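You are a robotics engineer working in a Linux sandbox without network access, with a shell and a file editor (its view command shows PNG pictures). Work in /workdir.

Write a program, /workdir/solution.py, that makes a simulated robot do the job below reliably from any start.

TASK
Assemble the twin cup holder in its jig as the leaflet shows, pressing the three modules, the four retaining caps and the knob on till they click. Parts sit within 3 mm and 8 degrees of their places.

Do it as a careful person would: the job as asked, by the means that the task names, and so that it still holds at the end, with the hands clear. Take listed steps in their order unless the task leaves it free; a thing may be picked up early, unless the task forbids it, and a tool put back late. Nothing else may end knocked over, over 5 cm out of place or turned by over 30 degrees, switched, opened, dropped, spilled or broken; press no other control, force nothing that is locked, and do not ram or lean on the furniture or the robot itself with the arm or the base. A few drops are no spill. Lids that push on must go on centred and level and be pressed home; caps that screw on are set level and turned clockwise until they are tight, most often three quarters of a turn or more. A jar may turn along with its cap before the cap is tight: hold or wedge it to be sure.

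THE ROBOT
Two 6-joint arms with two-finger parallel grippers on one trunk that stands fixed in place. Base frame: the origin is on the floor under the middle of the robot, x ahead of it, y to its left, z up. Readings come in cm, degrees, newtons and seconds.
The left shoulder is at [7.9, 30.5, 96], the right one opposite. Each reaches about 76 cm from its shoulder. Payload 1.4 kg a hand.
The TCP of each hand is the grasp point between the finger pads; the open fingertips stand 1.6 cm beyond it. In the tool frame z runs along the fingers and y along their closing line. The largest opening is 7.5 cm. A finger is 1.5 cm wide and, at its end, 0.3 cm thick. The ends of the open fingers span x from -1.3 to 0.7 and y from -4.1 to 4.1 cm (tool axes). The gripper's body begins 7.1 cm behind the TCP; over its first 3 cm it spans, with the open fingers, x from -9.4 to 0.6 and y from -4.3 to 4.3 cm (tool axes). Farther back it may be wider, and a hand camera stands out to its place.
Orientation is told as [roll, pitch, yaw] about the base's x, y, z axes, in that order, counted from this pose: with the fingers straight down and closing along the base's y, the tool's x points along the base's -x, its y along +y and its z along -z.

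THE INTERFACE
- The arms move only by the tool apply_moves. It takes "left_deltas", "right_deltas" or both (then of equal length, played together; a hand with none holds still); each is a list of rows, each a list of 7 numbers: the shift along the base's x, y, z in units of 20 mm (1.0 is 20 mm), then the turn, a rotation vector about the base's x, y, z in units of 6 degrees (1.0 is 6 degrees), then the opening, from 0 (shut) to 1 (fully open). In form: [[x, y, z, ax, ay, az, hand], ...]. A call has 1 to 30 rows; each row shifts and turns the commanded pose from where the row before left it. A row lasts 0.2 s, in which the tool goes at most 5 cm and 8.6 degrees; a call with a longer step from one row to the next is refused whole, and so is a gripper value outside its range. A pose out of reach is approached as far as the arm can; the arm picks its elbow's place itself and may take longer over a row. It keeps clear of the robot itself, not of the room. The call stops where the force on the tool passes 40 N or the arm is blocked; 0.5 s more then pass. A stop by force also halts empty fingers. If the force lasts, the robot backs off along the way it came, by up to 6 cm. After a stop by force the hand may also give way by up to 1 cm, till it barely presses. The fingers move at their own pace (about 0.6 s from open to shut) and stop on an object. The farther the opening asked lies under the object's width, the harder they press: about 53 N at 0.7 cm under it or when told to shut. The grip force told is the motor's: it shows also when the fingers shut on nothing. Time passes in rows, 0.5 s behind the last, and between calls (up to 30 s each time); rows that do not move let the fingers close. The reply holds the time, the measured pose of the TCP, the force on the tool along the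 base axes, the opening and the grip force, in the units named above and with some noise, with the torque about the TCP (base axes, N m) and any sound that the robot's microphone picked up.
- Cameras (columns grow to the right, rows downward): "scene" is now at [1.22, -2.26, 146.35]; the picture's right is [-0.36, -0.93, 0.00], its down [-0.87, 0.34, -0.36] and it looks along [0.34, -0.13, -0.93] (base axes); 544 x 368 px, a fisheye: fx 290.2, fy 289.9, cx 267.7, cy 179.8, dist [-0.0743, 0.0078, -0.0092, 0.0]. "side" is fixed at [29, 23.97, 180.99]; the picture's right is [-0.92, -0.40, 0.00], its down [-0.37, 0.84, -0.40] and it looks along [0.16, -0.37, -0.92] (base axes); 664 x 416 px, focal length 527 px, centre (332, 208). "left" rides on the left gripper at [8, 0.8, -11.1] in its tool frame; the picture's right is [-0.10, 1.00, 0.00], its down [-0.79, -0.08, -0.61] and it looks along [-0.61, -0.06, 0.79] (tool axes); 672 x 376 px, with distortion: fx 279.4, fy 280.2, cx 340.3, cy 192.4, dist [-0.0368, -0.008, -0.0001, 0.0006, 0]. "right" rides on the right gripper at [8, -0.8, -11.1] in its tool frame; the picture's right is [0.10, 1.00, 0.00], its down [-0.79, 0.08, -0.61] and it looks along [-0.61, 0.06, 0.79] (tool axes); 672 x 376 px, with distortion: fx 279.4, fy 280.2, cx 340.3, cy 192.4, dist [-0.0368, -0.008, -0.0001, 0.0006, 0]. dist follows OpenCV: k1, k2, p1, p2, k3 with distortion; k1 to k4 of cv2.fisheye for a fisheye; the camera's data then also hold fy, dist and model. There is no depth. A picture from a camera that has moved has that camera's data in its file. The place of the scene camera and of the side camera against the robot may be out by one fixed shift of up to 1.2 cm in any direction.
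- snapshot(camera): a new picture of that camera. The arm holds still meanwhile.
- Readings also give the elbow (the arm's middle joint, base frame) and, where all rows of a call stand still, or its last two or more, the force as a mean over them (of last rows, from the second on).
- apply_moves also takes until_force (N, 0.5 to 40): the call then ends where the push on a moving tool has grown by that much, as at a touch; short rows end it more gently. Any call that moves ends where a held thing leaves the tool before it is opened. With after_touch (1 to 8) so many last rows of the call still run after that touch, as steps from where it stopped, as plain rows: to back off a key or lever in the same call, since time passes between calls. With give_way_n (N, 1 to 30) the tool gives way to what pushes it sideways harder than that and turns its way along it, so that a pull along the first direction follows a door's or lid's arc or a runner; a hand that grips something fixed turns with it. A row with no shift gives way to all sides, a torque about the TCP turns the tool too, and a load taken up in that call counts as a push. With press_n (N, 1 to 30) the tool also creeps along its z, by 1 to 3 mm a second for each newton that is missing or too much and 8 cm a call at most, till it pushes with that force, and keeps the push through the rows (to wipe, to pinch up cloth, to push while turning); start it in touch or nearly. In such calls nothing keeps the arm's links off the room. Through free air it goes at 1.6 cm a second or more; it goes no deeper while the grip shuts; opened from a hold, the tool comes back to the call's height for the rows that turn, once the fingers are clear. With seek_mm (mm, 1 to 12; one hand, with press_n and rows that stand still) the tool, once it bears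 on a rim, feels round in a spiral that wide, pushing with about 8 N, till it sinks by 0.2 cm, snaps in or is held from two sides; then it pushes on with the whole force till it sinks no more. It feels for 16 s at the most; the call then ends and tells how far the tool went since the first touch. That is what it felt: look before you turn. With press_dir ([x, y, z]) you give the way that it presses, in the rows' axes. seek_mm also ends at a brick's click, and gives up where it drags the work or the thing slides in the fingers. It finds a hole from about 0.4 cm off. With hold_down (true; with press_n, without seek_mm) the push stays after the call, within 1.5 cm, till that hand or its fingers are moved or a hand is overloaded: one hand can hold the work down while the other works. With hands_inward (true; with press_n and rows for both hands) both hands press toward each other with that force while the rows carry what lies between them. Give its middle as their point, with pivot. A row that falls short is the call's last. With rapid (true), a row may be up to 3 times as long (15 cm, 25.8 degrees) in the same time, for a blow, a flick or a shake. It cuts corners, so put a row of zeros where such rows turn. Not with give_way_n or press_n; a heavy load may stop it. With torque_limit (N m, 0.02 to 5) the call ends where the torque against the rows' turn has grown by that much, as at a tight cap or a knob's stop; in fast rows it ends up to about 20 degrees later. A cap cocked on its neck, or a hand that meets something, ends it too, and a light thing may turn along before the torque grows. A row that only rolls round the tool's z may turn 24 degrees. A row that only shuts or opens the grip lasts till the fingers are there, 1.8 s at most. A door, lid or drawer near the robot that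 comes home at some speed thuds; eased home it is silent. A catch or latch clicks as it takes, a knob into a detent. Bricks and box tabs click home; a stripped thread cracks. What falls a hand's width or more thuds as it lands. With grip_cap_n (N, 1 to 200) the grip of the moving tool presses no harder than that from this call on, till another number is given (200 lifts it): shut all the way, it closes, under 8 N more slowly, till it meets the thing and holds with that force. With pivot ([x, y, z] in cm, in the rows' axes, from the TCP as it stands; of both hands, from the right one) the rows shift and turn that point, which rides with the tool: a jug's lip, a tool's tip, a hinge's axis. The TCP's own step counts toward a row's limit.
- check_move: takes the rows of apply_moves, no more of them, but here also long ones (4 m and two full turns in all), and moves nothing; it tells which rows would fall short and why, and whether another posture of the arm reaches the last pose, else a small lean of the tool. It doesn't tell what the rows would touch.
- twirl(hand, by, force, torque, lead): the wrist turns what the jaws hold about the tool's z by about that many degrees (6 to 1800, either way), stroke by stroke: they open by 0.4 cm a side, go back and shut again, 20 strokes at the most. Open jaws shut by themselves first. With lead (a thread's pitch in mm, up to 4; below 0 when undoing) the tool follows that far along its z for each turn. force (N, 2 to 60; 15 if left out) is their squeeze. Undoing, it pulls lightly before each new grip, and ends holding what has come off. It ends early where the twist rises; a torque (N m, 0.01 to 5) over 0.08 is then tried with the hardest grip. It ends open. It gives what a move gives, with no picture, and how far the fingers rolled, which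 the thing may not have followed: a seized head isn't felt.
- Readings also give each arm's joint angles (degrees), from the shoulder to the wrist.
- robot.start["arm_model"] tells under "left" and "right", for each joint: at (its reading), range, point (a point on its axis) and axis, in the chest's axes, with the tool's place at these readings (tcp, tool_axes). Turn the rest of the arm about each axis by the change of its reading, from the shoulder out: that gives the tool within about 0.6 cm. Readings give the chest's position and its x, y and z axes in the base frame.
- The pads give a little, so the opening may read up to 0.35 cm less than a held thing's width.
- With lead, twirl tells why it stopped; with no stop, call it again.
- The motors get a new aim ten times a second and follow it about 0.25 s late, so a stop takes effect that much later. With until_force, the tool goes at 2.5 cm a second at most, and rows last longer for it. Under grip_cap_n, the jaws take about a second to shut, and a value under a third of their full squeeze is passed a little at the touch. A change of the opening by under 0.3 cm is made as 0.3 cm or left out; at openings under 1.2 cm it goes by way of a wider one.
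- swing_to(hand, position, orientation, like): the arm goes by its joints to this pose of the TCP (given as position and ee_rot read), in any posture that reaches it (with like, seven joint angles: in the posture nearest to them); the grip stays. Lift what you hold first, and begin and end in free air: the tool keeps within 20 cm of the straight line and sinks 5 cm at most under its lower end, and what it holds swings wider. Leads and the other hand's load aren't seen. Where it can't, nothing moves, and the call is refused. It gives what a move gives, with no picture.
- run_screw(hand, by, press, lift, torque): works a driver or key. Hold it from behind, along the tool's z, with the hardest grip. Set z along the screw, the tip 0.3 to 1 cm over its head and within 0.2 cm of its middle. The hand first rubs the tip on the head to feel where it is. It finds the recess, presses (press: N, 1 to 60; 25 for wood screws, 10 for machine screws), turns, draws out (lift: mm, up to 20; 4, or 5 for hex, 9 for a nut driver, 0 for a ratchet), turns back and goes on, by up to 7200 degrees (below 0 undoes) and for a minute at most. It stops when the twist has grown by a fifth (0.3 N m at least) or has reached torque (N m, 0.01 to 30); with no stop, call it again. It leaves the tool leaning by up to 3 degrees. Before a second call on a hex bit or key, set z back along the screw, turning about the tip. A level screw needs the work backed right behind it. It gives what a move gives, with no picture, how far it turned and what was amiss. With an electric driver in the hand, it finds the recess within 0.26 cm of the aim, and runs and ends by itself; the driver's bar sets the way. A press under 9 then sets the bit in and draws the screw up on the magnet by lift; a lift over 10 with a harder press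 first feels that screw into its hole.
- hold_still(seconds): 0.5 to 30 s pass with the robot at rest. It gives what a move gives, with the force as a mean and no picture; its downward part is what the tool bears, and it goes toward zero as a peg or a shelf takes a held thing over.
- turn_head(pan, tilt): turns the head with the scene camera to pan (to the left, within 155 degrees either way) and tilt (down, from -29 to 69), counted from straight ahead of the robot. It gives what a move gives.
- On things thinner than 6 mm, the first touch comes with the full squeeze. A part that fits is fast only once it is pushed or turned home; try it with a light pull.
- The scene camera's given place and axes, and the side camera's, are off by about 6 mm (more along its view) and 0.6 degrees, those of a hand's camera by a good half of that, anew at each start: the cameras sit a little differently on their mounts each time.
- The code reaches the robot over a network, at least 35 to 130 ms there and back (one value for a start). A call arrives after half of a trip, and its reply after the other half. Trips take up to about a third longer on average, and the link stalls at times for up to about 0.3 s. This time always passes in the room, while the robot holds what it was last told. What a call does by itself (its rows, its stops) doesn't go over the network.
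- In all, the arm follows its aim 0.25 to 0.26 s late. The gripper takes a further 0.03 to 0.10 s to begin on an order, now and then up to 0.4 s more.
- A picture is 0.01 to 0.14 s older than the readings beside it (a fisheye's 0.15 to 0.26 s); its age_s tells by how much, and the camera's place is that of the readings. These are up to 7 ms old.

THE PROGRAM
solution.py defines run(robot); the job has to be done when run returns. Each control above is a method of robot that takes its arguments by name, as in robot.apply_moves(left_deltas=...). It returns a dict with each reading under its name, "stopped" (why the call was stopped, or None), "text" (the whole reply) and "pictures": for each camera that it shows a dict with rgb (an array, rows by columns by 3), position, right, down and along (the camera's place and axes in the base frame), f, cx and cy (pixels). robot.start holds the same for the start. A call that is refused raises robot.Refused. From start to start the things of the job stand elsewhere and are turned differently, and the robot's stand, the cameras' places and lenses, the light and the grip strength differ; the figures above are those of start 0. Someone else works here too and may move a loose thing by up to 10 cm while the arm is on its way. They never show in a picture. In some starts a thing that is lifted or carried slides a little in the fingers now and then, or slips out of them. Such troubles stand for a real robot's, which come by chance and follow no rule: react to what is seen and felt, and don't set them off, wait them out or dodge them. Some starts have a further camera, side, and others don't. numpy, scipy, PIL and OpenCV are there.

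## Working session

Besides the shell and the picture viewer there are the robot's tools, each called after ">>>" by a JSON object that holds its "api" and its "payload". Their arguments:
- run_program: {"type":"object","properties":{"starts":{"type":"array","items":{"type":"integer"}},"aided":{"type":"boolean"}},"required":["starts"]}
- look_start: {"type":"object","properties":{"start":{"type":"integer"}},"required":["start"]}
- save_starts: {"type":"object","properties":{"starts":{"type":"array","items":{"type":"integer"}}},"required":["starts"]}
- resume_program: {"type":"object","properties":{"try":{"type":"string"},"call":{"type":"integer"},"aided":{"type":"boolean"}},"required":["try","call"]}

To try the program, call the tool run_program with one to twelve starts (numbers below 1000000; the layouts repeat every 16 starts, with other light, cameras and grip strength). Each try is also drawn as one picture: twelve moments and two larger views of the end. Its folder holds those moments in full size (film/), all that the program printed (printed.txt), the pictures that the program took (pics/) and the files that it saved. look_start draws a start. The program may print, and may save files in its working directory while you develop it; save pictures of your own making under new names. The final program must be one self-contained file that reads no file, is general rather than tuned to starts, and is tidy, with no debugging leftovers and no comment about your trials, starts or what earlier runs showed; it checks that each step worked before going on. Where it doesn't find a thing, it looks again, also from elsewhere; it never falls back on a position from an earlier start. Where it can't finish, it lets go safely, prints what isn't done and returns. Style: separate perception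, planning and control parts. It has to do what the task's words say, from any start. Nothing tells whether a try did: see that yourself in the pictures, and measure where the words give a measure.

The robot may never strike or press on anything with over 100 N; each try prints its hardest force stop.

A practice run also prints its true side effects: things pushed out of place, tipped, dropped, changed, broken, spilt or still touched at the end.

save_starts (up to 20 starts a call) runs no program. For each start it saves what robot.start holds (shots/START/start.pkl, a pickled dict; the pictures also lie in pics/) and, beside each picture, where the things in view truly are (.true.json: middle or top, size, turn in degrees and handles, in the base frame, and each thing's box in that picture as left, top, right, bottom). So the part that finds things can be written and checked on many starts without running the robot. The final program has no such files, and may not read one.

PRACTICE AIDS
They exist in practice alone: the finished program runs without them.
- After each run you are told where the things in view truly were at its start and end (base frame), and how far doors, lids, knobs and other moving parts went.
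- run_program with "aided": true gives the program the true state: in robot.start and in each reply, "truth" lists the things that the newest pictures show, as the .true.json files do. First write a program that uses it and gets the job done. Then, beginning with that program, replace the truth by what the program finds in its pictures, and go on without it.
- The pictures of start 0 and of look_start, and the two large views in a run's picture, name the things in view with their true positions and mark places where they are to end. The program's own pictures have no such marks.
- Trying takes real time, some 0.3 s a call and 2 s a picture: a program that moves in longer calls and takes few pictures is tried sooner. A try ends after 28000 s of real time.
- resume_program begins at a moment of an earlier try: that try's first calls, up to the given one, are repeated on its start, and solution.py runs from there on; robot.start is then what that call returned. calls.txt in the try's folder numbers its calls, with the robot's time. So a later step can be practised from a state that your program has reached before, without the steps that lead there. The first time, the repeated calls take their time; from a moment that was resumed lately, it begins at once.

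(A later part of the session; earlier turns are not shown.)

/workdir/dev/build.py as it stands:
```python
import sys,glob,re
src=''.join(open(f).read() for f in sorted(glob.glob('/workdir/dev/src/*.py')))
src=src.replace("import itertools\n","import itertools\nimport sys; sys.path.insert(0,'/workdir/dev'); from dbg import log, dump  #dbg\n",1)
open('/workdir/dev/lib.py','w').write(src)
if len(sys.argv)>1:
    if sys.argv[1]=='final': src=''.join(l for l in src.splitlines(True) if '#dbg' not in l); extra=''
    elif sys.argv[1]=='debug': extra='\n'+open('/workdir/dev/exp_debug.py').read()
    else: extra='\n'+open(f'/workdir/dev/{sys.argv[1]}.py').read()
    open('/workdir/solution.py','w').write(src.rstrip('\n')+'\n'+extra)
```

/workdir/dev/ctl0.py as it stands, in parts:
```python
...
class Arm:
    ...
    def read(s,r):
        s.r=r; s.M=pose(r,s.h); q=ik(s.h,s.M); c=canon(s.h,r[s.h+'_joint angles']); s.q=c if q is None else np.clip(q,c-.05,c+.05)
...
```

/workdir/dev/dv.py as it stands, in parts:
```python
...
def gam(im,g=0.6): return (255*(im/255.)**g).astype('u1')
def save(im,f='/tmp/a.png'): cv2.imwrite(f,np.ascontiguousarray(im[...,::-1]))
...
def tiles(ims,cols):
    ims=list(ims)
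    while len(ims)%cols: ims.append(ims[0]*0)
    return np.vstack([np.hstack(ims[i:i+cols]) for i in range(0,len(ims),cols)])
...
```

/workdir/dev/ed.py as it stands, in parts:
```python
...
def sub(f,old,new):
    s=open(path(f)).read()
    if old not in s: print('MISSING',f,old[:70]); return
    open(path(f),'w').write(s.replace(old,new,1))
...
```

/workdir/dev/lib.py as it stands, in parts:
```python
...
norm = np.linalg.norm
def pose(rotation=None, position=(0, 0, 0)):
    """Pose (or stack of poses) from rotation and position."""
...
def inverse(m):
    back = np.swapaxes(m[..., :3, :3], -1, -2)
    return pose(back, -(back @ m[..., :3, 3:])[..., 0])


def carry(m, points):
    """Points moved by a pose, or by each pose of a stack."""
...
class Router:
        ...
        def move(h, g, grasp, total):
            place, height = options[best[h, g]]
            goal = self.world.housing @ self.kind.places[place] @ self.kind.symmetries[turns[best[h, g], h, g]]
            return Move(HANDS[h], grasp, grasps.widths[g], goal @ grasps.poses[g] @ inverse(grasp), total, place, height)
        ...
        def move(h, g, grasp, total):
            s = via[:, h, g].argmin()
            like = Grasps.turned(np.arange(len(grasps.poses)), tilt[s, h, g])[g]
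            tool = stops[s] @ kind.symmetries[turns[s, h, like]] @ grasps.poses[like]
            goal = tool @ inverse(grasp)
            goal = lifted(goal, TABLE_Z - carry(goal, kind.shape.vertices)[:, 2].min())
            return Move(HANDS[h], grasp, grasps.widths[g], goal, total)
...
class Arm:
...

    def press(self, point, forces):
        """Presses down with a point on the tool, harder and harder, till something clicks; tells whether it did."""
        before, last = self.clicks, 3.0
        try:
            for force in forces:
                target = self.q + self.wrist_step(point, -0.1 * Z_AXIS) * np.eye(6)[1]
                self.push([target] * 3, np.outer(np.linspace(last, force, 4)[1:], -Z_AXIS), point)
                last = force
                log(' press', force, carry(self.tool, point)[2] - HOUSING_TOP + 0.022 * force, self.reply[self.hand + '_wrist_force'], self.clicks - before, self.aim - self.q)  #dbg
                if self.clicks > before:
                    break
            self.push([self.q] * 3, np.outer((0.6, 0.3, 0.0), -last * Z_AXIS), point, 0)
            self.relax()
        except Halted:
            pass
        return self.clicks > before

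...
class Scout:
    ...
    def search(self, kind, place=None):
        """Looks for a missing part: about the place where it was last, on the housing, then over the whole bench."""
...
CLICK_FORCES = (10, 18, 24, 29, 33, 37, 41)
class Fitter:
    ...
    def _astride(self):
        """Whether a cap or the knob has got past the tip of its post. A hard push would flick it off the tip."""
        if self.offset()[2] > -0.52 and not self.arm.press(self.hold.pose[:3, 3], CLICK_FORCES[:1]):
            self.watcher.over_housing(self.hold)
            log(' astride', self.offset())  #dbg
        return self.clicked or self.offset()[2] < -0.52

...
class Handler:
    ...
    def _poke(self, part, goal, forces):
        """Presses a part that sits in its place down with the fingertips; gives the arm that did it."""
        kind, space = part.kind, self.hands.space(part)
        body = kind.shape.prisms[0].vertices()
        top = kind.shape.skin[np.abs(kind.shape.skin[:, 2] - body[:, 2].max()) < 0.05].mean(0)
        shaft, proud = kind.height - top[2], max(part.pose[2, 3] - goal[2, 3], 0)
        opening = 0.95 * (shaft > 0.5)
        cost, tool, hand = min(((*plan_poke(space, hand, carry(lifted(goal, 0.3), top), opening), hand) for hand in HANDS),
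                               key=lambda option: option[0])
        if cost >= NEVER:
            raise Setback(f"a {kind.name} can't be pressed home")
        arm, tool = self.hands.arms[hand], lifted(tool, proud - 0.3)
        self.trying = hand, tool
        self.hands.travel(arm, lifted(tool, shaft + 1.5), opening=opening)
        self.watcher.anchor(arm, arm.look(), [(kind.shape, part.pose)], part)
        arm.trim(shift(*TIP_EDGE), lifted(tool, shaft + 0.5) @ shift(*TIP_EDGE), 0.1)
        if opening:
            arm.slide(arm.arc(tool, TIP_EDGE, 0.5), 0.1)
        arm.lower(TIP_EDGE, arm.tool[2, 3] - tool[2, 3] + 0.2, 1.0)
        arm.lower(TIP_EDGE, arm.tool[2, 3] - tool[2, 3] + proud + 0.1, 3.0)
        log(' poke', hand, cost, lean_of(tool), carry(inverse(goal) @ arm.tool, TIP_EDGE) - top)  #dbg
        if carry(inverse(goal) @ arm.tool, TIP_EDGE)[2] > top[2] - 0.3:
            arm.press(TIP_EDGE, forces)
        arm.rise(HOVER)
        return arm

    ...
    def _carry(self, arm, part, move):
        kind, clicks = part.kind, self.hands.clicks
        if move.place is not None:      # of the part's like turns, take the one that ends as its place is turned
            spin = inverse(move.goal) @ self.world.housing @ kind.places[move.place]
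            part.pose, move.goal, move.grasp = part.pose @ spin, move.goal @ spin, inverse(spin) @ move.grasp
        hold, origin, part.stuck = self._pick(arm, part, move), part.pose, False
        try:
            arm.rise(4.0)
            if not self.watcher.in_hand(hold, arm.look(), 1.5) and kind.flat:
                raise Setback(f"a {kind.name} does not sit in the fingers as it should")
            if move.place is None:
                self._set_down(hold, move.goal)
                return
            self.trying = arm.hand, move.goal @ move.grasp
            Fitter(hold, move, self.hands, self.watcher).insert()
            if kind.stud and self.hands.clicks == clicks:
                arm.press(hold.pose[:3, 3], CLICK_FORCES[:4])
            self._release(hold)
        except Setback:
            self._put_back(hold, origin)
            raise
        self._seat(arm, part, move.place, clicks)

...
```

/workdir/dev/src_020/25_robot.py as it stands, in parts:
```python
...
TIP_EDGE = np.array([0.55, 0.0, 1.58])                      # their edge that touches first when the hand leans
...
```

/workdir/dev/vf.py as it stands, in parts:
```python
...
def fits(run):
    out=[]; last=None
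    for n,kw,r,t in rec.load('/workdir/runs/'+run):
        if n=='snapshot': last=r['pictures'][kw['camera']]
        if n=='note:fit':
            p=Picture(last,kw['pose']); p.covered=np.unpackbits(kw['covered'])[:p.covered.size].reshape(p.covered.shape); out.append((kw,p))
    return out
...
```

```bash
cd /workdir/dev; python - <<'E'
from vf import *
F=fits('024_start52'); G=fits('021_start23')
i=[k for k,(kw,p) in enumerate(G) if kw['what']=='anchor']
ims=[gam(F[k][1].rgb) for k in (90,99)]
import re
n=[int(l.split()[2][1:]) for l in open('/workdir/runs/021_start23/out.txt') if l.split()[0] in('229','345') and l.split()[1]=='anchor']
ims+=[gam(G[k][1].rgb) for k in n[:2]]
save(tiles(ims,2))
E
awk '$1>195 && $1<400' ../runs/021_start23/out.txt | grep -v "trim\|cand" | cut -c1-130 | head -70
```

```text
197   anchor #37 .98 395 [-.02 .14 .05 .16 .24 .03]
197   placed #38 .23 .42 168 [.05 -.02 1.84 .93 -.50 .83]
204   anchor #39 .98 588 [-.07 -.05 -.02 -.14 .06 -.02]
204   placed #40 .41 .62 109 [-.01 .03 -1.22 -1.06 -.84 -.54]
208   anchor #41 .95 505 [-.03 .04 .03 .12 .11 .01]
213  poke right .28 10.00 [.25 -.29 -.50]
214  press 10 .09 [2.7, 1.2, 7.2] 0 [.01 2.41 1.34 -.84 -.18 .06]
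216   HALT stopped in row 4 (right hand): the force on the tool passed its limit at 40 N (the readings are from after the stop); t
218   anchor #42 .41 470 [.01 -.36 -.24 -4.84 .87 -.06]
218   placed #43 .09 .31 72 [-.02 .02 .79 -.16 -.09 .03]
221   anchor #44 .40 467 [-.11 .01 .10 -.28 -1.61 1.95]
221   placed #45 .15 .32 137 [-.00 -.01 1.17 -.25 -.21 -.34]
223   anchor #46 .40 438 [.22 -.00 .02 3.27 -1.76 2.02]
223   placed #47 .14 .31 122 [.00 -.01 .07 .53 -.86 -.46]
229   anchor #48 .96 552 [-.00 .01 1.14 -.29 -22.26 1.86]
229   placed #49 .39 .64 99 [-.03 -.02 -1.45 .90 -1.09 .59]
234   anchor #50 .42 512 [-.03 .03 .07 1.16 -2.05 2.38]
241  poke right .28 10.00 [.08 -.37 -.43]
242  press 10 -.78 [-1.1, -1.2, 1.8] 0 [.03 1.78 -.01 -.61 -.12 .13]
243   HALT stopped in row 3 (right hand): the force on the tool passed its limit at 40 N (the readings are from after the stop); t
246   anchor #51 .38 464 [-.05 .06 .09 -1.61 1.88 1.31]
246   placed #52 .09 .30 73 [-.01 .01 .99 -.33 -.57 -.15]
248   anchor #53 .37 476 [.16 -.07 -.24 -.67 -4.00 1.77]
248   placed #54 .17 .36 143 [.01 -.00 1.43 .22 .70 -.10]
252   anchor #55 .88 523 [-.06 -.00 1.25 -.20 -23.36 2.16]
252   placed #56 .27 .45 113 [-.00 -.03 -.44 .75 -.10 -.73]
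259   anchor #57 .97 551 [.02 -.01 1.17 -.40 -23.11 2.09]
259   placed #58 .47 .71 112 [-.05 -.01 -1.60 .65 -.76 -.37]
259 DONE charger
259 STATE 142 cpu 48.83 MB 327
259 plan grip finger right  lean 15 15 cost 1.94 place 2 1.00 pad [.00 .00 1.75]
266   locate grip finger #59  .79 .35 .30 [-.35 .69 -.09 .49 .55 -1.60]
270  at [-.07 -.04 -.04 -.11 .24 .14]
271  grip 1.71 1.80
272   slipped .70 .49
272   held #60 .70 33 [-.07 .04 -.05 -.03 -.07 .02]
277   anchor #61 .37 605 [-.23 -.16 .46 -.29 -5.60 1.93]
277   slipped .61 .49
277   held #62 .61 33 [-.05 .02 -.03 -.01 -.08 .01]
278   anchor #63 .33 590 [-.19 -.18 .41 4.76 -5.68 4.30]
278   slipped .64 .51
278   held #64 .64 33 [.03 -.01 .02 .00 -.07 -.00]
281   anchor #65 .22 488 [-.05 .08 .11 .51 .31 -.04]
281   held #66 .79 33 [.00 -.01 .01 -.01 -.08 .00]
284   anchor #67 .38 461 [.14 .09 -.48 .99 -2.32 3.12]
284   held #68 .82 33 [-.00 -.00 .00 -.00 -.02 .00]
291  set [.26 .06 -.05 -.19 -.07 -.29]
294 SETBACK Setback("the housing can't be made out")
294 plan grip finger right  lean 15 15 cost 3.20 place 5 1.00 pad [.00 .00 1.75]
295   locate grip finger #69  .82 1.00 .30 [-.00 .02 -.13 .27 .17 .61]
300  at [-.21 -.16 -.14 -.27 .42 .07]
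301  grip 1.71 1.80
303   held #70 .74 35 [-.08 .04 -.05 -.03 -.06 .03]
307   anchor #71 .38 593 [.03 -.19 -.05 -3.94 -5.75 .10]
307   slipped .69 .67
307   held #72 .69 35 [-.01 .00 -.01 -.01 -.06 .00]
309   anchor #73 .28 603 [.00 -.02 -.08 1.13 -2.55 1.82]
309   held #74 .80 35 [-.00 .00 .00 -.00 -.04 .00]
311   anchor #75 .26 552 [.15 -.03 -.10 .66 1.18 1.59]
311   held #76 .97 35 [-.01 -.01 .00 -.01 -.10 .00]
314   anchor #77 .40 465 [.21 -.03 -.47 -1.85 -3.46 .75]
314   held #78 .91 35 [-.01 -.00 .00 -.01 -.07 .01]
321  set [.12 -.00 -.01 -.00 -.39 -.02]
324 SETBACK Setback("the housing can't be made out")
324 plan grip finger right  lean 10 10 cost 3.25 place 2 .00 pad [-.25 .00 2.60]
326   locate grip finger #79  .91 .45 .30 [-.02 -.03 .01 .38 .59 -.69]
330  at [-.10 -.07 -.01 -.06 .03 .10]
331  grip .72 .80
333   held #80 .71 66 [-.06 .05 -.04 -.05 -.05 .02]
338   anchor #81 .48 342 [.00 .36 .98 -.51 -19.71 1.09]
```

View /tmp/a.png

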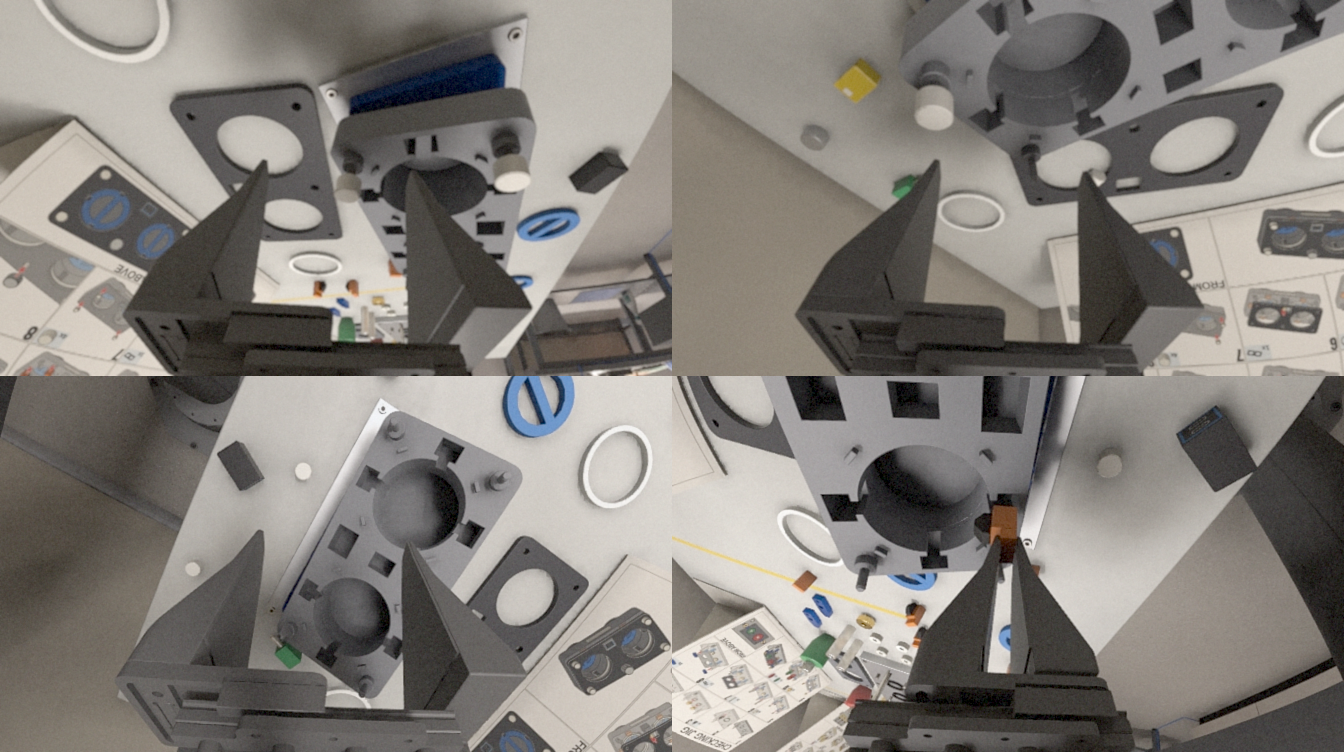

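```bash
cd /workdir/dev; python - <<'E'
import glob,re,numpy as np
for d in sorted(glob.glob('/workdir/runs/022_*')+glob.glob('/workdir/runs/024_*')):
    seq=[];out=[];kind='';how='g'
    for l in open(d+'/out.txt'):
        w=l.split()
        if len(w)<2: continue
        if w[1]=='plan': kind=w[2][:2]; how='g'
        if w[1]=='press':
            c=re.search(r'\] (\d) \[',l).group(1); seq.append((int(w[2]),float(w[3]),c)); continue
        if seq:
            out.append(f"{kind}{how}:"+','.join(f'{z:.1f}' for f,z,c in seq)+('' if seq[-1][2]!='0' else 'X')); seq=[]
        if w[1]=='poke': how='P'+re.findall(r'\[.*\]',l)[0].replace(' ',',')
    print(d.split('/')[-1][4:],*out)
E
```

```text
start32 diP[.13,.29,1.08]:1.5X diP[.13,.29,1.08]:0.7 laP[.07,-.24,1.13]:2.0,1.4X laP[.07,-.24,1.13]:0.7 chP[-.15,-.22,.51]:2.5X chP[-.15,-.22,.51]:1.9 cag:1.6 cag:1.6 cag:1.6 kng:1.8X kng:1.6
start37 diP[-.21,.43,1.15]:1.4X diP[-.21,.43,1.15]:0.8 laP[.11,.09,.58]:1.4X laP[.11,.09,.58]:0.8 chP[.09,-.21,.56]:2.6X chP[.09,-.21,.56]:2.0 cag:1.5 cag:1.6 cag:1.6 kng:1.7X kng:1.6
start39 diP[-.03,-.18,.42]:1.1X diP[-.03,-.18,.42]:0.6 laP[.09,-.10,1.07]:1.5X laP[.09,-.10,1.07]:0.8 chP[.03,-.27,.48]:2.5X chP[.03,-.27,.48]:1.9 cag:1.6 cag:1.6 cag:1.5 cag:1.5 kng:1.7X kng:1.6
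start40 diP[-.05,.02,1.11]:1.5X diP[-.05,.02,1.11]:0.7 laP[.22,-.31,.98]:1.4,1.4X laP[.22,-.31,.98]:0.6 chP[-.07,-.17,.45]:2.4X chP[-.07,-.17,.45]:1.9 cag:1.6 cag:1.7 cag:1.6X cag:1.4 cag:1.4 kng:1.8X kng:1.6
start42 diP[.31,-.07,.54]:1.3X diP[.31,-.07,.54]:0.7 laP[.14,-.40,1.05]:2.0,1.4X laP[.14,-.40,1.05]:0.7 chP[.20,-.35,.45]:2.5,2.3X chP[.20,-.35,.45]:1.8 cag:1.5 cag:1.7 cag:1.6 cag:1.5 kng:1.7X kng:1.6
start43 diP[-.23,.93,1.14]:2.1,1.4X diP[-.23,.93,1.14]:0.7 laP[.04,.11,1.18]:1.5X laP[.04,.11,1.18]:0.9 chP[.03,-.24,.60]:2.6X chP[.03,-.24,.60]:2.1 cag:1.6 cag:1.6 cag:2.1,1.8X kng:1.8X kng:1.6
start44 diP[-.04,-.24,.66]:1.5X diP[-.04,-.24,.66]:0.9 laP[.04,-.11,.64]:1.6X laP[.04,-.11,.64]:0.9 chP[.08,-.09,.57]:2.5X chP[.08,-.09,.57]:2.0 cag:1.6 cag:1.7 cag:1.5 kng:1.7X kng:1.5
start45 diP[-.36,.68,.54]:1.4X diP[-.36,.68,.54]:0.7 laP[.08,-.18,.58]:1.5X laP[.08,-.18,.58]:0.8 chP[.07,-.17,.41]:2.4X chP[.07,-.17,.41]:1.9 cag:1.7X cag:1.6 cag:1.5 cag:1.6X cag:1.4 kng:1.9X kng:1.6
start46 diP[-.11,-.10,.60]:1.4X diP[-.11,-.10,.60]:0.8 laP[.12,-.23,1.05]:1.5,1.2X laP[.12,-.23,1.05]:0.7 chP[.10,-.01,.48]:2.4X chP[.10,-.01,.48]:1.9 cag:1.6 cag:1.5 cag:1.5 kng:1.6
start47 diP[.03,-.21,.53]:1.3X diP[.03,-.21,.53]:0.8 laP[.01,-.06,.60]:1.6X laP[.01,-.06,.60]:0.9 chP[.17,-.35,.55]:2.6X chP[.17,-.35,.55]:2.0 cag:1.7 cag:1.8X cag:1.8 cag:2.2,2.1,0.3X cag:1.7
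start48 cag:1.6
start49 cag:1.8 cag:1.6 cag:1.9
start50 cag:1.9 cag:1.8
start51 cag:1.8 cag:1.5 cag:1.7
start52 cag:1.8 cag:2.1X cag:1.6,0.2,-0.6X caP[.27,-1.74,-.15]:0.3,-0.6X
start54 cag:1.8 cag:1.8
start57 cag:1.8 cag:1.6X cag:1.4
start63 cag:1.8 cag:1.7 cag:1.7
```

```bash
cd /workdir/dev; cat ed.py; python - <<'E'
from ed import *
sub('70','''    def press(self, point, forces):
        """Presses down with a point on the tool, harder and harder, till something clicks; tells whether it did."""
''','''    def press(self, point, forces, home):
        """Presses down with a point on the tool, harder and harder, till something clicks; tells whether it did.

        It gives up once the point has sunk past the level at which the click is due.
        """
''')
sub('70','''                if self.clicks > before:
                    break
''','''                if self.clicks > before or carry(self.tool, point)[2] + 0.022 * force < home - 0.6:
                    break
''')
sub('80','''self.arm.press(self.hold.pose[:3, 3], CLICK_FORCES[:1]):''','''self.arm.press(self.hold.pose[:3, 3], CLICK_FORCES[:1], self.goal[2, 3]):''')
sub('85','''arm.press(hold.pose[:3, 3], CLICK_FORCES[:4])''','''arm.press(hold.pose[:3, 3], CLICK_FORCES[:4], move.goal[2, 3])''')
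sub('85','''        if carry(inverse(goal) @ arm.tool, TIP_EDGE)[2] > top[2] - 0.3:
            arm.press(TIP_EDGE, forces)
''','''        off = carry(inverse(goal) @ arm.tool, TIP_EDGE) - top
        if off[2] > -0.3 and norm(off[:2]) < 1.2:
            arm.press(TIP_EDGE, forces, carry(goal, top)[2])
''')
E
grep -n "0.022" src/*.py; cat src/25_robot.py | sed -n 1,60p
```

```text
import glob
def path(f): return glob.glob('/workdir/dev/src/'+f+'*')[0]
def sub(f,old,new):
    s=open(path(f)).read()
    if old not in s: print('MISSING',f,old[:70]); return
    open(path(f),'w').write(s.replace(old,new,1))
def between(f,a,b,new):
    s=open(path(f)).read()
    try: i=s.index(a); j=s.index(b,i) if b else len(s)
    except ValueError: print('MISSING',f,a[:50],b and b[:40]); return
    open(path(f),'w').write(s[:i]+new+s[j:])
src/70_arm.py:207:                log(' press', force, carry(self.tool, point)[2] - HOUSING_TOP + 0.022 * force, self.reply[self.hand + '_wrist_force'], self.clicks - before, self.aim - self.q)  #dbg
src/70_arm.py:208:                if self.clicks > before or carry(self.tool, point)[2] + 0.022 * force < home - 0.6:
# ======================================================================================
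# Models: the robot
# ======================================================================================
# Joints are counted alike for both arms: azimuth, shoulder, elbow, wrist pitch, wrist side, roll.

HANDS = ("left", "right")
SIDE = {"left": 1, "right": -1}
BASE = {hand: np.array([6.0, 30.0 * side, 96.0]) for hand, side in SIDE.items()}
SHOULDER_OUT, UPPER_ARM, FOREARM, WRIST, HAND, TCP_OUT = 2.0, 26.4, 25.22, 7.4, 16.64, 4.39
ELBOW_STRAIGHT = 13.79
JOINT_LOW = np.array([-148, -88, ELBOW_STRAIGHT, -88, -88, -118.0])
JOINT_HIGH = np.array([148, 118, 175, 88, 88, 118.0])
STIFFNESS = np.array([80, 80, 80, 10, 10, 10.0]) * DEG      # N m per degree
FINGERS_DOWN = np.diag([-1.0, 1.0, -1.0])
MAX_OPENING = 7.5
TIP = np.array([0.05, 0.0, 1.6])                            # middle of the fingertips, in the tool frame
TIP_EDGE = np.array([0.55, 0.0, 1.58])                      # their edge that touches first when the hand leans
PAD = np.array([0.05, 0.0, 1.2])                            # where the fingertips pinch a part


def links(hand, q):
    """Shoulder, elbow, pitch joint and wrist centre, the frame of the wrist link, and the tool's pose."""
    azimuth, shoulder, elbow, pitch, side, roll = np.moveaxis(np.asarray(q, float), -1, 0)
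    plane = rot(2, azimuth)
    p1 = BASE[hand] + plane[..., 0] * SHOULDER_OUT
    p2 = p1 + (plane @ rot(1, shoulder))[..., 2] * UPPER_ARM
    p3 = p2 + (plane @ rot(1, shoulder + elbow - ELBOW_STRAIGHT))[..., 2] * FOREARM
    wrist = plane @ rot(1, shoulder + elbow + pitch - 180)
    p4 = p3 - wrist[..., 2] * WRIST
    palm = wrist @ rot(0, side) @ rot(2, roll)
    return (p1, p2, p3, p4), wrist, pose(palm @ FINGERS_DOWN, p4 + palm @ np.array([-TCP_OUT, 0, -HAND]))


def forward(hand, q):
    return links(hand, q)[2]


def backward(hand, tool, least_bend=None):
    """Joint angles for a tool pose or a stack of them.

    Out of reach they are NaN or, if the elbow's least bend is given, those that come nearest.
    """
    palm = tool[..., :3, :3] @ FINGERS_DOWN
    centre = tool[..., :3, 3] - palm @ np.array([-TCP_OUT, 0, -HAND]) - BASE[hand]
    azimuth = np.arctan2(centre[..., 1], centre[..., 0]) / DEG
    rest = rot(2, -azimuth) @ palm
    side = np.arcsin(np.clip(-rest[..., 1, 2], -1, 1))
    lean = np.arctan2(rest[..., 0, 2], rest[..., 2, 2])
    roll = np.arctan2(rest[..., 1, 0], rest[..., 1, 1])
    out = np.hypot(centre[..., 0], centre[..., 1]) - SHOULDER_OUT + WRIST * np.sin(lean)
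    up = centre[..., 2] + WRIST * np.cos(lean)
    with np.errstate(invalid="ignore"):
        bend = np.arccos((out ** 2 + up ** 2 - UPPER_ARM ** 2 - FOREARM ** 2) / (2 * UPPER_ARM * FOREARM))
    if least_bend is not None:
        bend = np.fmax(bend, least_bend * DEG)
    shoulder = np.arctan2(out, up) - np.arctan2(FOREARM * np.sin(bend), UPPER_ARM + FOREARM * np.cos(bend))
    elbow = bend + ELBOW_STRAIGHT * DEG
    return np.stack([azimuth * DEG, shoulder, elbow, lean + np.pi - shoulder - elbow, side, roll], -1) / DEG
```

```bash
cd /workdir/dev; python - <<'E'
from ed import *
sub('25','''FINGERS_DOWN = ''','''LINK_GIVE = 0.022                                           # cm per N that the links yield, unseen by the readings
FINGERS_DOWN = ''')
sub('70','''carry(self.tool, point)[2] + 0.022 * force < home - 0.6:''','''carry(self.tool, point)[2] + LINK_GIVE * force < home - 0.6:''')
E
echo '{"all":null}' > cfg.json; python build.py debug; python -c "import ast;ast.parse(open('../solution.py').read())"; cp -r src src_025
```

```text
(no output)
```

>>> {"api": "run_program", "payload": {"starts": [64,65,66,67,68,70,72,73,76,79], "aided": true}}

```text
start 64: the program ran to its end; ended at 1497 s after 957 calls; force stops 0; side effects: none; picture: runs/025_start64/film.png
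truly, at the start (base frame, cm): blue well mat middle [41.3, 3.1, 74.4], turned 157.0 degrees; white light ring middle [59.1, 2.6, 74.4], turned 18.0 degrees; blue well mat middle [44.0, 15.5, 74.4], turned 63.0 degrees; white light ring middle [65.6, -39.2, 74.4], turned 86.0 degrees; orange grip finger middle [39.0, -21.6, 75.4], turned 29.0 degrees; orange grip finger middle [69.2, 7.2, 75.4], turned 62.0 degrees; orange grip finger middle [51.4, 12.0, 75.4], turned -92.0 degrees; orange grip finger middle [70.3, -1.2, 75.4], turned 152.0 degrees; orange grip finger middle [50.3, 7.6, 75.4], turned -14.0 degrees; orange grip finger middle [62.9, 13.5, 75.4], turned 179.0 degrees; black trim bezel middle [67.0, -17.5, 74.4], turned -90.0 degrees; black charger module middle [55.8, -44.2, 75.0], turned 15.0 degrees; yellow lamp module middle [47.7, -41.2, 74.7], turned -141.0 degrees; green dimmer module middle [38.3, -29.1, 74.9], turned -49.0 degrees; silver dimmer knob middle [35.8, -34.9, 74.7], turned -1.0 degrees; white retaining cap middle [35.6, -39.1, 74.6], turned 57.0 degrees
truly, at the end (base frame, cm): blue well mat middle [50.4, -11.9, 75.3], turned 92.0 degrees; white light ring middle [50.5, -11.8, 80.4], turned -136.0 degrees; blue well mat middle [50.4, -23.3, 75.3], turned 92.0 degrees; white light ring middle [50.5, -23.4, 80.4], turned 104.0 degrees; orange grip finger middle [50.4, -27.5, 79.3], turned -90.0 degrees; orange grip finger middle [54.7, -23.3, 79.3], turned 0.0 degrees; orange grip finger middle [46.2, -23.2, 79.3], turned -180.0 degrees; orange grip finger middle [50.4, -7.6, 79.3], turned 90.0 degrees; orange grip finger middle [46.2, -11.8, 79.3], turned -180.0 degrees; orange grip finger middle [54.7, -11.9, 79.3], turned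 0.0 degrees; black trim bezel middle [50.4, -17.6, 81.2], turned -90.0 degrees; black charger module middle [46.5, -17.5, 79.9], turned -90.0 degrees; yellow lamp module middle [50.5, -17.5, 79.3], turned -90.0 degrees; green dimmer module middle [54.5, -17.5, 80.2], turned -180.0 degrees; silver dimmer knob middle [54.5, -17.5, 82.5], turned -26.0 degrees; white retaining cap middle [46.1, -7.5, 82.3], turned 33.0 degrees

start 65: the program ran to its end; ended at 1478 s after 919 calls; force stops 0; side effects: none; picture: runs/025_start65/film.png
truly, at the start (base frame, cm): blue well mat middle [52.7, 19.7, 74.4], turned -85.0 degrees; white light ring middle [68.5, 12.0, 74.4], turned -90.0 degrees; blue well mat middle [42.3, 11.9, 74.4], turned 90.0 degrees; white light ring middle [65.6, -27.3, 74.4], turned 68.0 degrees; orange grip finger middle [41.3, -2.7, 75.4], turned -108.0 degrees; orange grip finger middle [35.4, -4.4, 75.4], turned -163.0 degrees; orange grip finger middle [75.5, 7.9, 75.4], turned -80.0 degrees; orange grip finger middle [69.3, 23.7, 75.4], turned 29.0 degrees; orange grip finger middle [35.2, 23.7, 75.4], turned 108.0 degrees; orange grip finger middle [60.9, 25.9, 75.4], turned -124.0 degrees; black trim bezel middle [66.3, -7.3, 74.4], turned -96.0 degrees; black charger module middle [37.8, -21.4, 75.0], turned -143.0 degrees; yellow lamp module middle [41.8, -7.8, 74.7], turned -58.0 degrees; green dimmer module middle [49.6, -25.6, 74.9], turned 59.0 degrees; silver dimmer knob middle [52.4, -37.9, 74.7], turned -86.0 degrees; white retaining cap middle [44.6, -26.1, 74.6], turned 121.0 degrees
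truly, at the end (base frame, cm): blue well mat middle [50.4, -13.3, 75.3], turned 90.0 degrees; white light ring middle [50.5, -1.8, 80.4], turned -130.0 degrees; blue well mat middle [50.5, -1.8, 75.3], turned 90.0 degrees; white light ring middle [50.4, -13.1, 80.4], turned 92.0 degrees; orange grip finger middle [46.2, -13.2, 79.3], turned 179.0 degrees; orange grip finger middle [50.4, -17.5, 79.3], turned -91.0 degrees; orange grip finger middle [54.8, -1.9, 79.3], turned -1.0 degrees; orange grip finger middle [50.6, 2.4, 79.3], turned 90.0 degrees; orange grip finger middle [54.7, -13.2, 79.3], turned -1.0 degrees; black trim bezel middle [50.5, -7.6, 81.2], turned -90.0 degrees; black charger module middle [46.5, -7.5, 79.9], turned 89.0 degrees; yellow lamp module middle [50.5, -7.5, 79.3], turned 89.0 degrees; green dimmer module middle [54.5, -7.6, 80.2], turned 179.0 degrees; silver dimmer knob middle [54.5, -7.5, 82.5], turned -41.0 degrees; white retaining cap middle [46.2, 2.5, 82.3], turned -120.0 degrees; white retaining cap middle [54.8, -17.6, 82.3], turned -133.0 degrees

start 66: the program ran to its end; ended at 1574 s after 1020 calls; force stops 0; side effects: none; picture: runs/025_start66/film.png
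truly, at the start (base frame, cm): blue well mat middle [54.7, 15.4, 74.4], turned 34.0 degrees; white light ring middle [55.9, 28.0, 74.4], turned 153.0 degrees; blue well mat middle [35.1, 17.3, 74.4], turned -4.0 degrees; white light ring middle [68.0, -25.7, 74.4], turned -137.0 degrees; orange grip finger middle [40.5, -3.7, 75.4], turned 103.0 degrees; orange grip finger middle [46.5, 7.7, 75.4], turned -63.0 degrees; orange grip finger middle [40.0, 10.3, 75.4], turned 68.0 degrees; orange grip finger middle [70.6, 25.8, 75.4], turned 95.0 degrees; orange grip finger middle [44.9, 12.1, 75.4], turned 101.0 degrees; orange grip finger middle [47.0, 20.0, 75.4], turned 103.0 degrees; black trim bezel middle [69.9, -5.5, 74.4], turned -92.0 degrees; black charger module middle [41.6, -37.4, 75.0], turned 168.0 degrees; yellow lamp module middle [59.0, -38.1, 74.7], turned -146.0 degrees; green dimmer module middle [56.0, -30.3, 74.9], turned -59.0 degrees; silver dimmer knob middle [47.7, -37.0, 74.7], turned -10.0 degrees; white retaining cap middle [39.8, -9.2, 74.6], turned 55.0 degrees
truly, at the end (base frame, cm): blue well mat middle [50.3, -1.8, 75.3], turned 91.0 degrees; white light ring middle [50.5, -1.9, 80.4], turned -164.0 degrees; blue well mat middle [50.4, -13.3, 75.3], turned -89.0 degrees; white light ring middle [50.4, -13.2, 80.4], turned -160.0 degrees; orange grip finger middle [46.2, -1.8, 79.3], turned 180.0 degrees; orange grip finger middle [50.4, -17.5, 79.3], turned -90.0 degrees; orange grip finger middle [54.7, -13.2, 79.3], turned 0.0 degrees; orange grip finger middle [54.7, -1.9, 79.3], turned 0.0 degrees; orange grip finger middle [50.4, 2.4, 79.3], turned 90.0 degrees; orange grip finger middle [46.2, -13.2, 79.3], turned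 180.0 degrees; black trim bezel middle [50.5, -7.5, 81.2], turned -90.0 degrees; black charger module middle [46.5, -7.5, 79.9], turned 90.0 degrees; yellow lamp module middle [50.5, -7.5, 79.3], turned 90.0 degrees; green dimmer module middle [54.5, -7.5, 80.2], turned 180.0 degrees; silver dimmer knob middle [54.5, -7.5, 82.5], turned 36.0 degrees; white retaining cap middle [46.0, -17.5, 82.3], turned -98.0 degrees

start 67: the program ran to its end; ended at 1773 s after 1084 calls; force stops 0; side effects: none; picture: runs/025_start67/film.png
truly, at the start (base frame, cm): blue well mat middle [38.3, 19.4, 74.4], turned -147.0 degrees; white light ring middle [67.6, 8.8, 74.4], turned -82.0 degrees; blue well mat middle [48.8, 6.7, 74.4], turned -32.0 degrees; white light ring middle [41.9, -34.1, 74.4], turned 21.0 degrees; orange grip finger middle [58.1, 2.8, 75.4], turned 11.0 degrees; orange grip finger middle [54.2, 22.8, 75.4], turned -79.0 degrees; orange grip finger middle [51.5, 17.4, 75.4], turned 161.0 degrees; orange grip finger middle [57.0, 16.2, 75.4], turned 73.0 degrees; orange grip finger middle [52.8, 30.2, 75.4], turned 143.0 degrees; orange grip finger middle [71.4, 18.2, 75.4], turned -83.0 degrees; black trim bezel middle [65.4, -11.5, 74.4], turned -91.0 degrees; black charger module middle [53.4, -43.0, 75.0], turned -7.0 degrees; yellow lamp module middle [75.0, -36.3, 74.7], turned 113.0 degrees; green dimmer module middle [66.2, -34.9, 74.9], turned 122.0 degrees; silver dimmer knob middle [70.2, -29.6, 74.7], turned 156.0 degrees; white retaining cap middle [35.2, -4.0, 74.6], turned 125.0 degrees
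truly, at the end (base frame, cm): blue well mat middle [50.4, -18.3, 75.3], turned 90.0 degrees; white light ring middle [50.6, -6.8, 80.4], turned 80.0 degrees; blue well mat middle [50.5, -6.9, 75.3], turned -91.0 degrees; white light ring middle [50.4, -18.3, 80.4], turned 141.0 degrees; orange grip finger middle [46.3, -6.8, 79.3], turned 180.0 degrees; orange grip finger middle [50.4, -22.5, 79.3], turned -91.0 degrees; orange grip finger middle [46.2, -18.2, 79.3], turned 179.0 degrees; orange grip finger middle [50.6, -2.6, 79.3], turned 90.0 degrees; orange grip finger middle [54.8, -6.9, 79.3], turned -1.0 degrees; orange grip finger middle [54.7, -18.3, 79.3], turned -1.0 degrees; black trim bezel middle [50.4, -12.6, 81.2], turned -90.0 degrees; black charger module middle [46.5, -12.5, 79.9], turned -90.0 degrees; yellow lamp module middle [50.5, -12.6, 79.3], turned 90.0 degrees; green dimmer module middle [54.5, -12.6, 80.2], turned 180.0 degrees; silver dimmer knob middle [54.6, -12.6, 82.5], turned 143.0 degrees; white retaining cap middle [46.2, -2.5, 82.3], turned 125.0 degrees

start 68: the program ran to its end; ended at 1788 s after 1136 calls; force stops 1, the hardest at 40 N; side effects: none; picture: runs/025_start68/film.png
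truly, at the start (base frame, cm): blue well mat middle [40.1, 29.2, 74.4], turned -177.0 degrees; white light ring middle [71.4, 8.9, 74.4], turned -94.0 degrees; blue well mat middle [38.0, 7.5, 74.4], turned 142.0 degrees; white light ring middle [67.1, -30.9, 74.4], turned 5.0 degrees; orange grip finger middle [49.8, 23.2, 75.4], turned -38.0 degrees; orange grip finger middle [68.6, 19.1, 75.4], turned -178.0 degrees; orange grip finger middle [74.2, 17.4, 75.4], turned 16.0 degrees; orange grip finger middle [55.0, 35.8, 75.4], turned 118.0 degrees; orange grip finger middle [54.8, 22.5, 75.4], turned -66.0 degrees; orange grip finger middle [59.2, 12.6, 75.4], turned -116.0 degrees; black trim bezel middle [66.4, -10.9, 74.4], turned 75.0 degrees; black charger module middle [35.5, -3.0, 75.0], turned 148.0 degrees; yellow lamp module middle [47.7, -27.6, 74.7], turned 93.0 degrees; green dimmer module middle [59.0, -33.2, 74.9], turned 94.0 degrees; silver dimmer knob middle [49.4, -36.4, 74.7], turned -2.0 degrees; white retaining cap middle [40.1, -13.0, 74.6], turned 90.0 degrees
truly, at the end (base frame, cm): blue well mat middle [50.4, -1.7, 75.3], turned -88.0 degrees; white light ring middle [50.5, -1.7, 80.4], turned 162.0 degrees; blue well mat middle [50.4, -13.3, 75.3], turned 92.0 degrees; white light ring middle [50.4, -13.2, 80.4], turned 33.0 degrees; orange grip finger middle [50.4, -17.5, 79.3], turned -91.0 degrees; orange grip finger middle [50.4, 2.5, 79.3], turned 91.0 degrees; orange grip finger middle [54.7, -13.2, 79.3], turned 1.0 degrees; orange grip finger middle [54.7, -1.8, 79.3], turned 0.0 degrees; orange grip finger middle [46.2, -13.2, 79.3], turned 180.0 degrees; orange grip finger middle [46.2, -1.8, 79.3], turned -180.0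 degrees; black trim bezel middle [50.4, -7.6, 81.2], turned -90.0 degrees; black charger module middle [46.5, -7.5, 79.9], turned 90.0 degrees; yellow lamp module middle [50.5, -7.5, 79.3], turned 90.0 degrees; green dimmer module middle [54.5, -7.5, 80.2], turned -180.0 degrees; silver dimmer knob middle [54.5, -7.5, 82.5], turned 42.0 degrees; white retaining cap middle [46.0, -17.5, 82.3], turned -121.0 degrees

start 70: the program ran to its end; ended at 818 s after 526 calls; force stops 0; side effects: none; picture: runs/025_start70/film.png
truly, at the start (base frame, cm): blue well mat middle [39.7, 9.4, 74.4], turned 21.0 degrees; white light ring middle [63.9, 6.7, 74.4], turned -122.0 degrees; blue well mat middle [54.1, 21.6, 74.4], turned -161.0 degrees; white light ring middle [67.9, -38.9, 74.4], turned -164.0 degrees; orange grip finger middle [44.5, 24.5, 75.4], turned -53.0 degrees; orange grip finger middle [79.3, 16.4, 75.4], turned -174.0 degrees; orange grip finger middle [56.7, 29.3, 75.4], turned 147.0 degrees; orange grip finger middle [47.8, 7.2, 75.4], turned -16.0 degrees; orange grip finger middle [54.6, 13.8, 75.4], turned -83.0 degrees; orange grip finger middle [72.5, 16.5, 75.4], turned 11.0 degrees; black trim bezel middle [66.1, -14.0, 74.4], turned -96.0 degrees; black charger module middle [39.6, -10.3, 75.0], turned 28.0 degrees; yellow lamp module middle [41.6, -31.4, 74.7], turned 120.0 degrees; green dimmer module middle [51.4, -37.1, 74.9], turned -135.0 degrees; silver dimmer knob middle [37.8, -26.5, 74.7], turned 71.0 degrees; white retaining cap middle [49.5, -26.8, 74.6], turned -178.0 degrees
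truly, at the end (base frame, cm): blue well mat middle [50.4, -6.9, 75.3], turned -88.0 degrees; white light ring middle [63.9, 6.7, 74.4], turned -122.0 degrees; blue well mat middle [50.5, -18.3, 75.3], turned 92.0 degrees; white light ring middle [67.9, -38.9, 74.4], turned -164.0 degrees; orange grip finger middle [54.8, -18.1, 79.3], turned 0.0 degrees; orange grip finger middle [79.2, 16.2, 75.2], turned -175.0 degrees; orange grip finger middle [50.4, -2.5, 79.3], turned 90.0 degrees; orange grip finger middle [46.2, -6.9, 79.3], turned -180.0 degrees; orange grip finger middle [46.3, -18.2, 79.3], turned -179.0 degrees; orange grip finger middle [50.6, -22.4, 79.3], turned -89.0 degrees; black trim bezel middle [66.1, -14.0, 74.4], turned -96.0 degrees; black charger module middle [39.6, -10.3, 75.0], turned 28.0 degrees; yellow lamp module middle [41.6, -31.4, 74.7], turned 120.0 degrees; green dimmer module middle [51.4, -37.1, 74.9], turned -135.0 degrees; silver dimmer knob middle [37.8, -26.5, 74.7], turned 71.0 degrees; white retaining cap middle [49.5, -26.8, 74.6], turned -178.0 degrees
078, in fit_one
    raise Impasse(f"a {kind.name} does not get into the housing ({trouble})")
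<run_path>.Impasse: a grip finger does not get into the housing (a grip finger is not where it should be)

start 72: the program ran to its end; ended at 1484 s after 942 calls; force stops 0; side effects: none; picture: runs/025_start72/film.png
truly, at the start (base frame, cm): blue well mat middle [38.6, 7.1, 74.4], turned -65.0 degrees; white light ring middle [69.1, 10.1, 74.4], turned -169.0 degrees; blue well mat middle [55.7, 7.1, 74.4], turned -65.0 degrees; white light ring middle [69.0, -32.9, 74.4], turned -81.0 degrees; orange grip finger middle [41.7, -13.2, 75.4], turned 95.0 degrees; orange grip finger middle [36.0, -0.4, 75.4], turned -2.0 degrees; orange grip finger middle [39.1, 15.0, 75.4], turned 7.0 degrees; orange grip finger middle [58.9, 18.2, 75.4], turned 16.0 degrees; orange grip finger middle [54.6, 24.2, 75.4], turned 57.0 degrees; orange grip finger middle [53.5, 17.5, 75.4], turned -11.0 degrees; black trim bezel middle [67.1, -13.2, 74.4], turned -98.0 degrees; black charger module middle [49.9, -33.4, 75.0], turned 29.0 degrees; yellow lamp module middle [76.8, -42.1, 74.7], turned -16.0 degrees; green dimmer module middle [45.2, -40.3, 74.9], turned -177.0 degrees; silver dimmer knob middle [57.2, -33.3, 74.7], turned -70.0 degrees; white retaining cap middle [35.7, -27.4, 74.6], turned 17.0 degrees
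truly, at the end (base frame, cm): blue well mat middle [50.3, -18.3, 75.3], turned -90.0 degrees; white light ring middle [50.5, -18.1, 80.4], turned 89.0 degrees; blue well mat middle [50.4, -7.0, 75.3], turned 89.0 degrees; white light ring middle [50.5, -6.8, 80.4], turned -86.0 degrees; orange grip finger middle [50.4, -22.5, 79.3], turned -90.0 degrees; orange grip finger middle [46.2, -6.9, 79.3], turned 180.0 degrees; orange grip finger middle [54.7, -18.2, 79.3], turned 0.0 degrees; orange grip finger middle [54.7, -6.8, 79.3], turned 0.0 degrees; orange grip finger middle [50.5, -2.6, 79.3], turned 90.0 degrees; black trim bezel middle [50.4, -12.6, 81.2], turned -90.0 degrees; black charger module middle [46.4, -12.6, 79.9], turned -90.0 degrees; yellow lamp module middle [50.5, -12.6, 79.3], turned 90.0 degrees; green dimmer module middle [54.5, -12.6, 80.2], turned 90.0 degrees; silver dimmer knob middle [54.5, -12.5, 82.5], turned 180.0 degrees; white retaining cap middle [46.0, -22.6, 82.3], turned -77.0 degrees; white retaining cap middle [54.9, -2.6, 82.3], turned 48.0 degrees

start 73: the program ran to its end; ended at 799 s after 456 calls; force stops 0; side effects: ch housing on the floor; ch mat1 on the floor; ch housing was pushed out of place; ch housing was dropped, not set down; picture: runs/025_start73/film.png
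truly, at the start (base frame, cm): blue well mat middle [41.7, 28.4, 74.4], turned -108.0 degrees; white light ring middle [63.3, 11.9, 74.4], turned -108.0 degrees; blue well mat middle [51.3, 5.7, 74.4], turned -81.0 degrees; white light ring middle [68.7, -41.0, 74.4], turned -107.0 degrees; orange grip finger middle [43.7, 15.0, 75.4], turned -116.0 degrees; orange grip finger middle [72.2, 14.7, 75.4], turned -94.0 degrees; orange grip finger middle [35.6, -3.9, 75.4], turned 40.0 degrees; orange grip finger middle [41.6, 8.5, 75.4], turned 21.0 degrees; orange grip finger middle [49.9, 18.9, 75.4], turned -27.0 degrees; orange grip finger middle [69.1, 21.0, 75.4], turned -127.0 degrees; black trim bezel middle [67.1, -10.7, 74.4], turned -89.0 degrees; black charger module middle [37.6, -23.0, 75.0], turned 110.0 degrees; yellow lamp module middle [55.0, -34.1, 74.7], turned -10.0 degrees; green dimmer module middle [38.7, -17.0, 74.9], turned -122.0 degrees; silver dimmer knob middle [38.8, -11.7, 74.7], turned -23.0 degrees; white retaining cap middle [73.4, -27.5, 74.6], turned 120.0 degrees
truly, at the end (base frame, cm): blue well mat middle [38.0, 1.1, 74.4], turned 178.0 degrees; white light ring middle [63.3, 11.9, 74.4], turned -108.0 degrees; blue well mat middle [8.6, -26.5, 0.4], turned -120.0 degrees; white light ring middle [68.7, -41.0, 74.4], turned -107.0 degrees; orange grip finger middle [43.7, 15.0, 75.4], turned -116.0 degrees; orange grip finger middle [72.2, 14.7, 75.4], turned -94.0 degrees; orange grip finger middle [37.3, -8.4, 75.4], turned 40.0 degrees; orange grip finger middle [41.6, 8.5, 75.4], turned 21.0 degrees; orange grip finger middle [49.9, 18.9, 75.4], turned -27.0 degrees; orange grip finger middle [69.1, 21.0, 75.4],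 turned -127.0 degrees; black trim bezel middle [67.1, -10.7, 74.4], turned -89.0 degrees; black charger module middle [37.6, -23.0, 75.0], turned 110.0 degrees; yellow lamp module middle [55.0, -34.1, 74.7], turned -10.0 degrees; green dimmer module middle [38.7, -17.0, 74.9], turned -122.0 degrees; silver dimmer knob middle [38.8, -11.7, 74.7], turned -23.0 degrees; white retaining cap middle [73.4, -27.5, 74.6], turned 120.0 degrees
lution.py", line 3078, in fit_one
    raise Impasse(f"a {kind.name} does not get into the housing ({trouble})")
<run_path>.Impasse: a mat does not get into the housing (the housing can't be made out)

start 76: the program ran to its end; ended at 1454 s after 926 calls; force stops 0; side effects: none; picture: runs/025_start76/film.png
truly, at the start (base frame, cm): blue well mat middle [38.0, -17.8, 74.4], turned 104.0 degrees; white light ring middle [68.2, 9.1, 74.4], turned -98.0 degrees; blue well mat middle [40.1, 6.5, 74.4], turned 23.0 degrees; white light ring middle [59.6, -32.5, 74.4], turned -104.0 degrees; orange grip finger middle [45.4, 21.3, 75.4], turned -150.0 degrees; orange grip finger middle [35.0, 13.6, 75.4], turned 174.0 degrees; orange grip finger middle [56.8, 4.3, 75.4], turned 111.0 degrees; orange grip finger middle [50.0, 8.2, 75.4], turned -141.0 degrees; orange grip finger middle [52.8, 20.8, 75.4], turned -131.0 degrees; orange grip finger middle [59.7, 17.9, 75.4], turned 50.0 degrees; black trim bezel middle [67.0, -12.5, 74.4], turned -90.0 degrees; black charger module middle [76.3, -42.1, 75.0], turned -175.0 degrees; yellow lamp module middle [39.1, -35.4, 74.7], turned 51.0 degrees; green dimmer module middle [59.7, -42.4, 74.9], turned -147.0 degrees; silver dimmer knob middle [49.5, -31.1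, 74.7], turned 63.0 degrees; white retaining cap middle [53.2, -43.7, 74.6], turned -12.0 degrees
truly, at the end (base frame, cm): blue well mat middle [50.5, -18.3, 75.3], turned 90.0 degrees; white light ring middle [50.4, -6.8, 80.4], turned 173.0 degrees; blue well mat middle [50.4, -6.9, 75.3], turned -90.0 degrees; white light ring middle [50.4, -18.2, 80.4], turned -105.0 degrees; orange grip finger middle [54.7, -6.8, 79.3], turned 0.0 degrees; orange grip finger middle [46.3, -18.3, 79.3], turned 180.0 degrees; orange grip finger middle [46.3, -6.9, 79.3], turned -180.0 degrees; orange grip finger middle [50.5, -2.6, 79.3], turned 89.0 degrees; orange grip finger middle [54.8, -18.2, 79.3], turned 0.0 degrees; orange grip finger middle [50.5, -22.5, 79.3], turned -90.0 degrees; black trim bezel middle [50.6, -12.5, 81.2], turned -90.0 degrees; black charger module middle [46.5, -12.5, 79.9], turned 90.0 degrees; yellow lamp module middle [50.5, -12.5, 79.3], turned 90.0 degrees; green dimmer module middle [54.5, -12.5, 80.2], turned 0.0 degrees; silver dimmer knob middle [54.5, -12.5, 82.5], turned -58.0 degrees; white retaining cap middle [54.9, -2.5, 82.3], turned 48.0 degrees

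start 79: the program ran to its end; ended at 1575 s after 1012 calls; force stops 0; side effects: none; picture: runs/025_start79/film.png
truly, at the start (base frame, cm): blue well mat middle [47.5, 28.9, 74.4], turned -89.0 degrees; white light ring middle [64.0, 6.8, 74.4], turned -94.0 degrees; blue well mat middle [49.0, 12.1, 74.4], turned -89.0 degrees; white light ring middle [57.8, -32.5, 74.4], turned -91.0 degrees; orange grip finger middle [46.8, 3.7, 75.4], turned -155.0 degrees; orange grip finger middle [53.0, 21.8, 75.4], turned -39.0 degrees; orange grip finger middle [56.5, 7.9, 75.4], turned -159.0 degrees; orange grip finger middle [61.2, 19.2, 75.4], turned -78.0 degrees; orange grip finger middle [35.5, -3.7, 75.4], turned 72.0 degrees; orange grip finger middle [41.5, 8.7, 75.4], turned -126.0 degrees; black trim bezel middle [67.2, -11.2, 74.4], turned -88.0 degrees; black charger module middle [38.3, -27.8, 75.0], turned -147.0 degrees; yellow lamp module middle [76.8, -41.1, 74.7], turned -80.0 degrees; green dimmer module middle [67.2, -36.5, 74.9], turned -16.0 degrees; silver dimmer knob middle [53.9, -40.4, 74.7], turned -88.0 degrees; white retaining cap middle [48.4, -31.6, 74.6], turned 93.0 degrees
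truly, at the end (base frame, cm): blue well mat middle [50.3, -18.3, 75.3], turned 93.0 degrees; white light ring middle [50.7, -6.8, 80.4], turned 109.0 degrees; blue well mat middle [50.4, -6.9, 75.3], turned 87.0 degrees; white light ring middle [50.4, -18.3, 80.4], turned -74.0 degrees; orange grip finger middle [46.3, -6.8, 79.3], turned 180.0 degrees; orange grip finger middle [54.8, -6.9, 79.3], turned 0.0 degrees; orange grip finger middle [50.5, -2.6, 79.3], turned 89.0 degrees; orange grip finger middle [54.7, -18.3, 79.3], turned 0.0 degrees; orange grip finger middle [50.4, -22.5, 79.3], turned -90.0 degrees; orange grip finger middle [46.2, -18.2, 79.3], turned 180.0 degrees; black trim bezel middle [50.5, -12.6, 81.2], turned -90.0 degrees; black charger module middle [46.5, -12.5, 79.9], turned 90.0 degrees; yellow lamp module middle [50.5, -12.6, 79.3], turned 90.0 degrees; green dimmer module middle [54.5, -12.6, 80.2], turned 180.0 degrees; silver dimmer knob middle [54.5, -12.6, 82.5], turned -41.0 degrees; white retaining cap middle [55.0, -2.6, 82.3], turned 153.0 degrees
```

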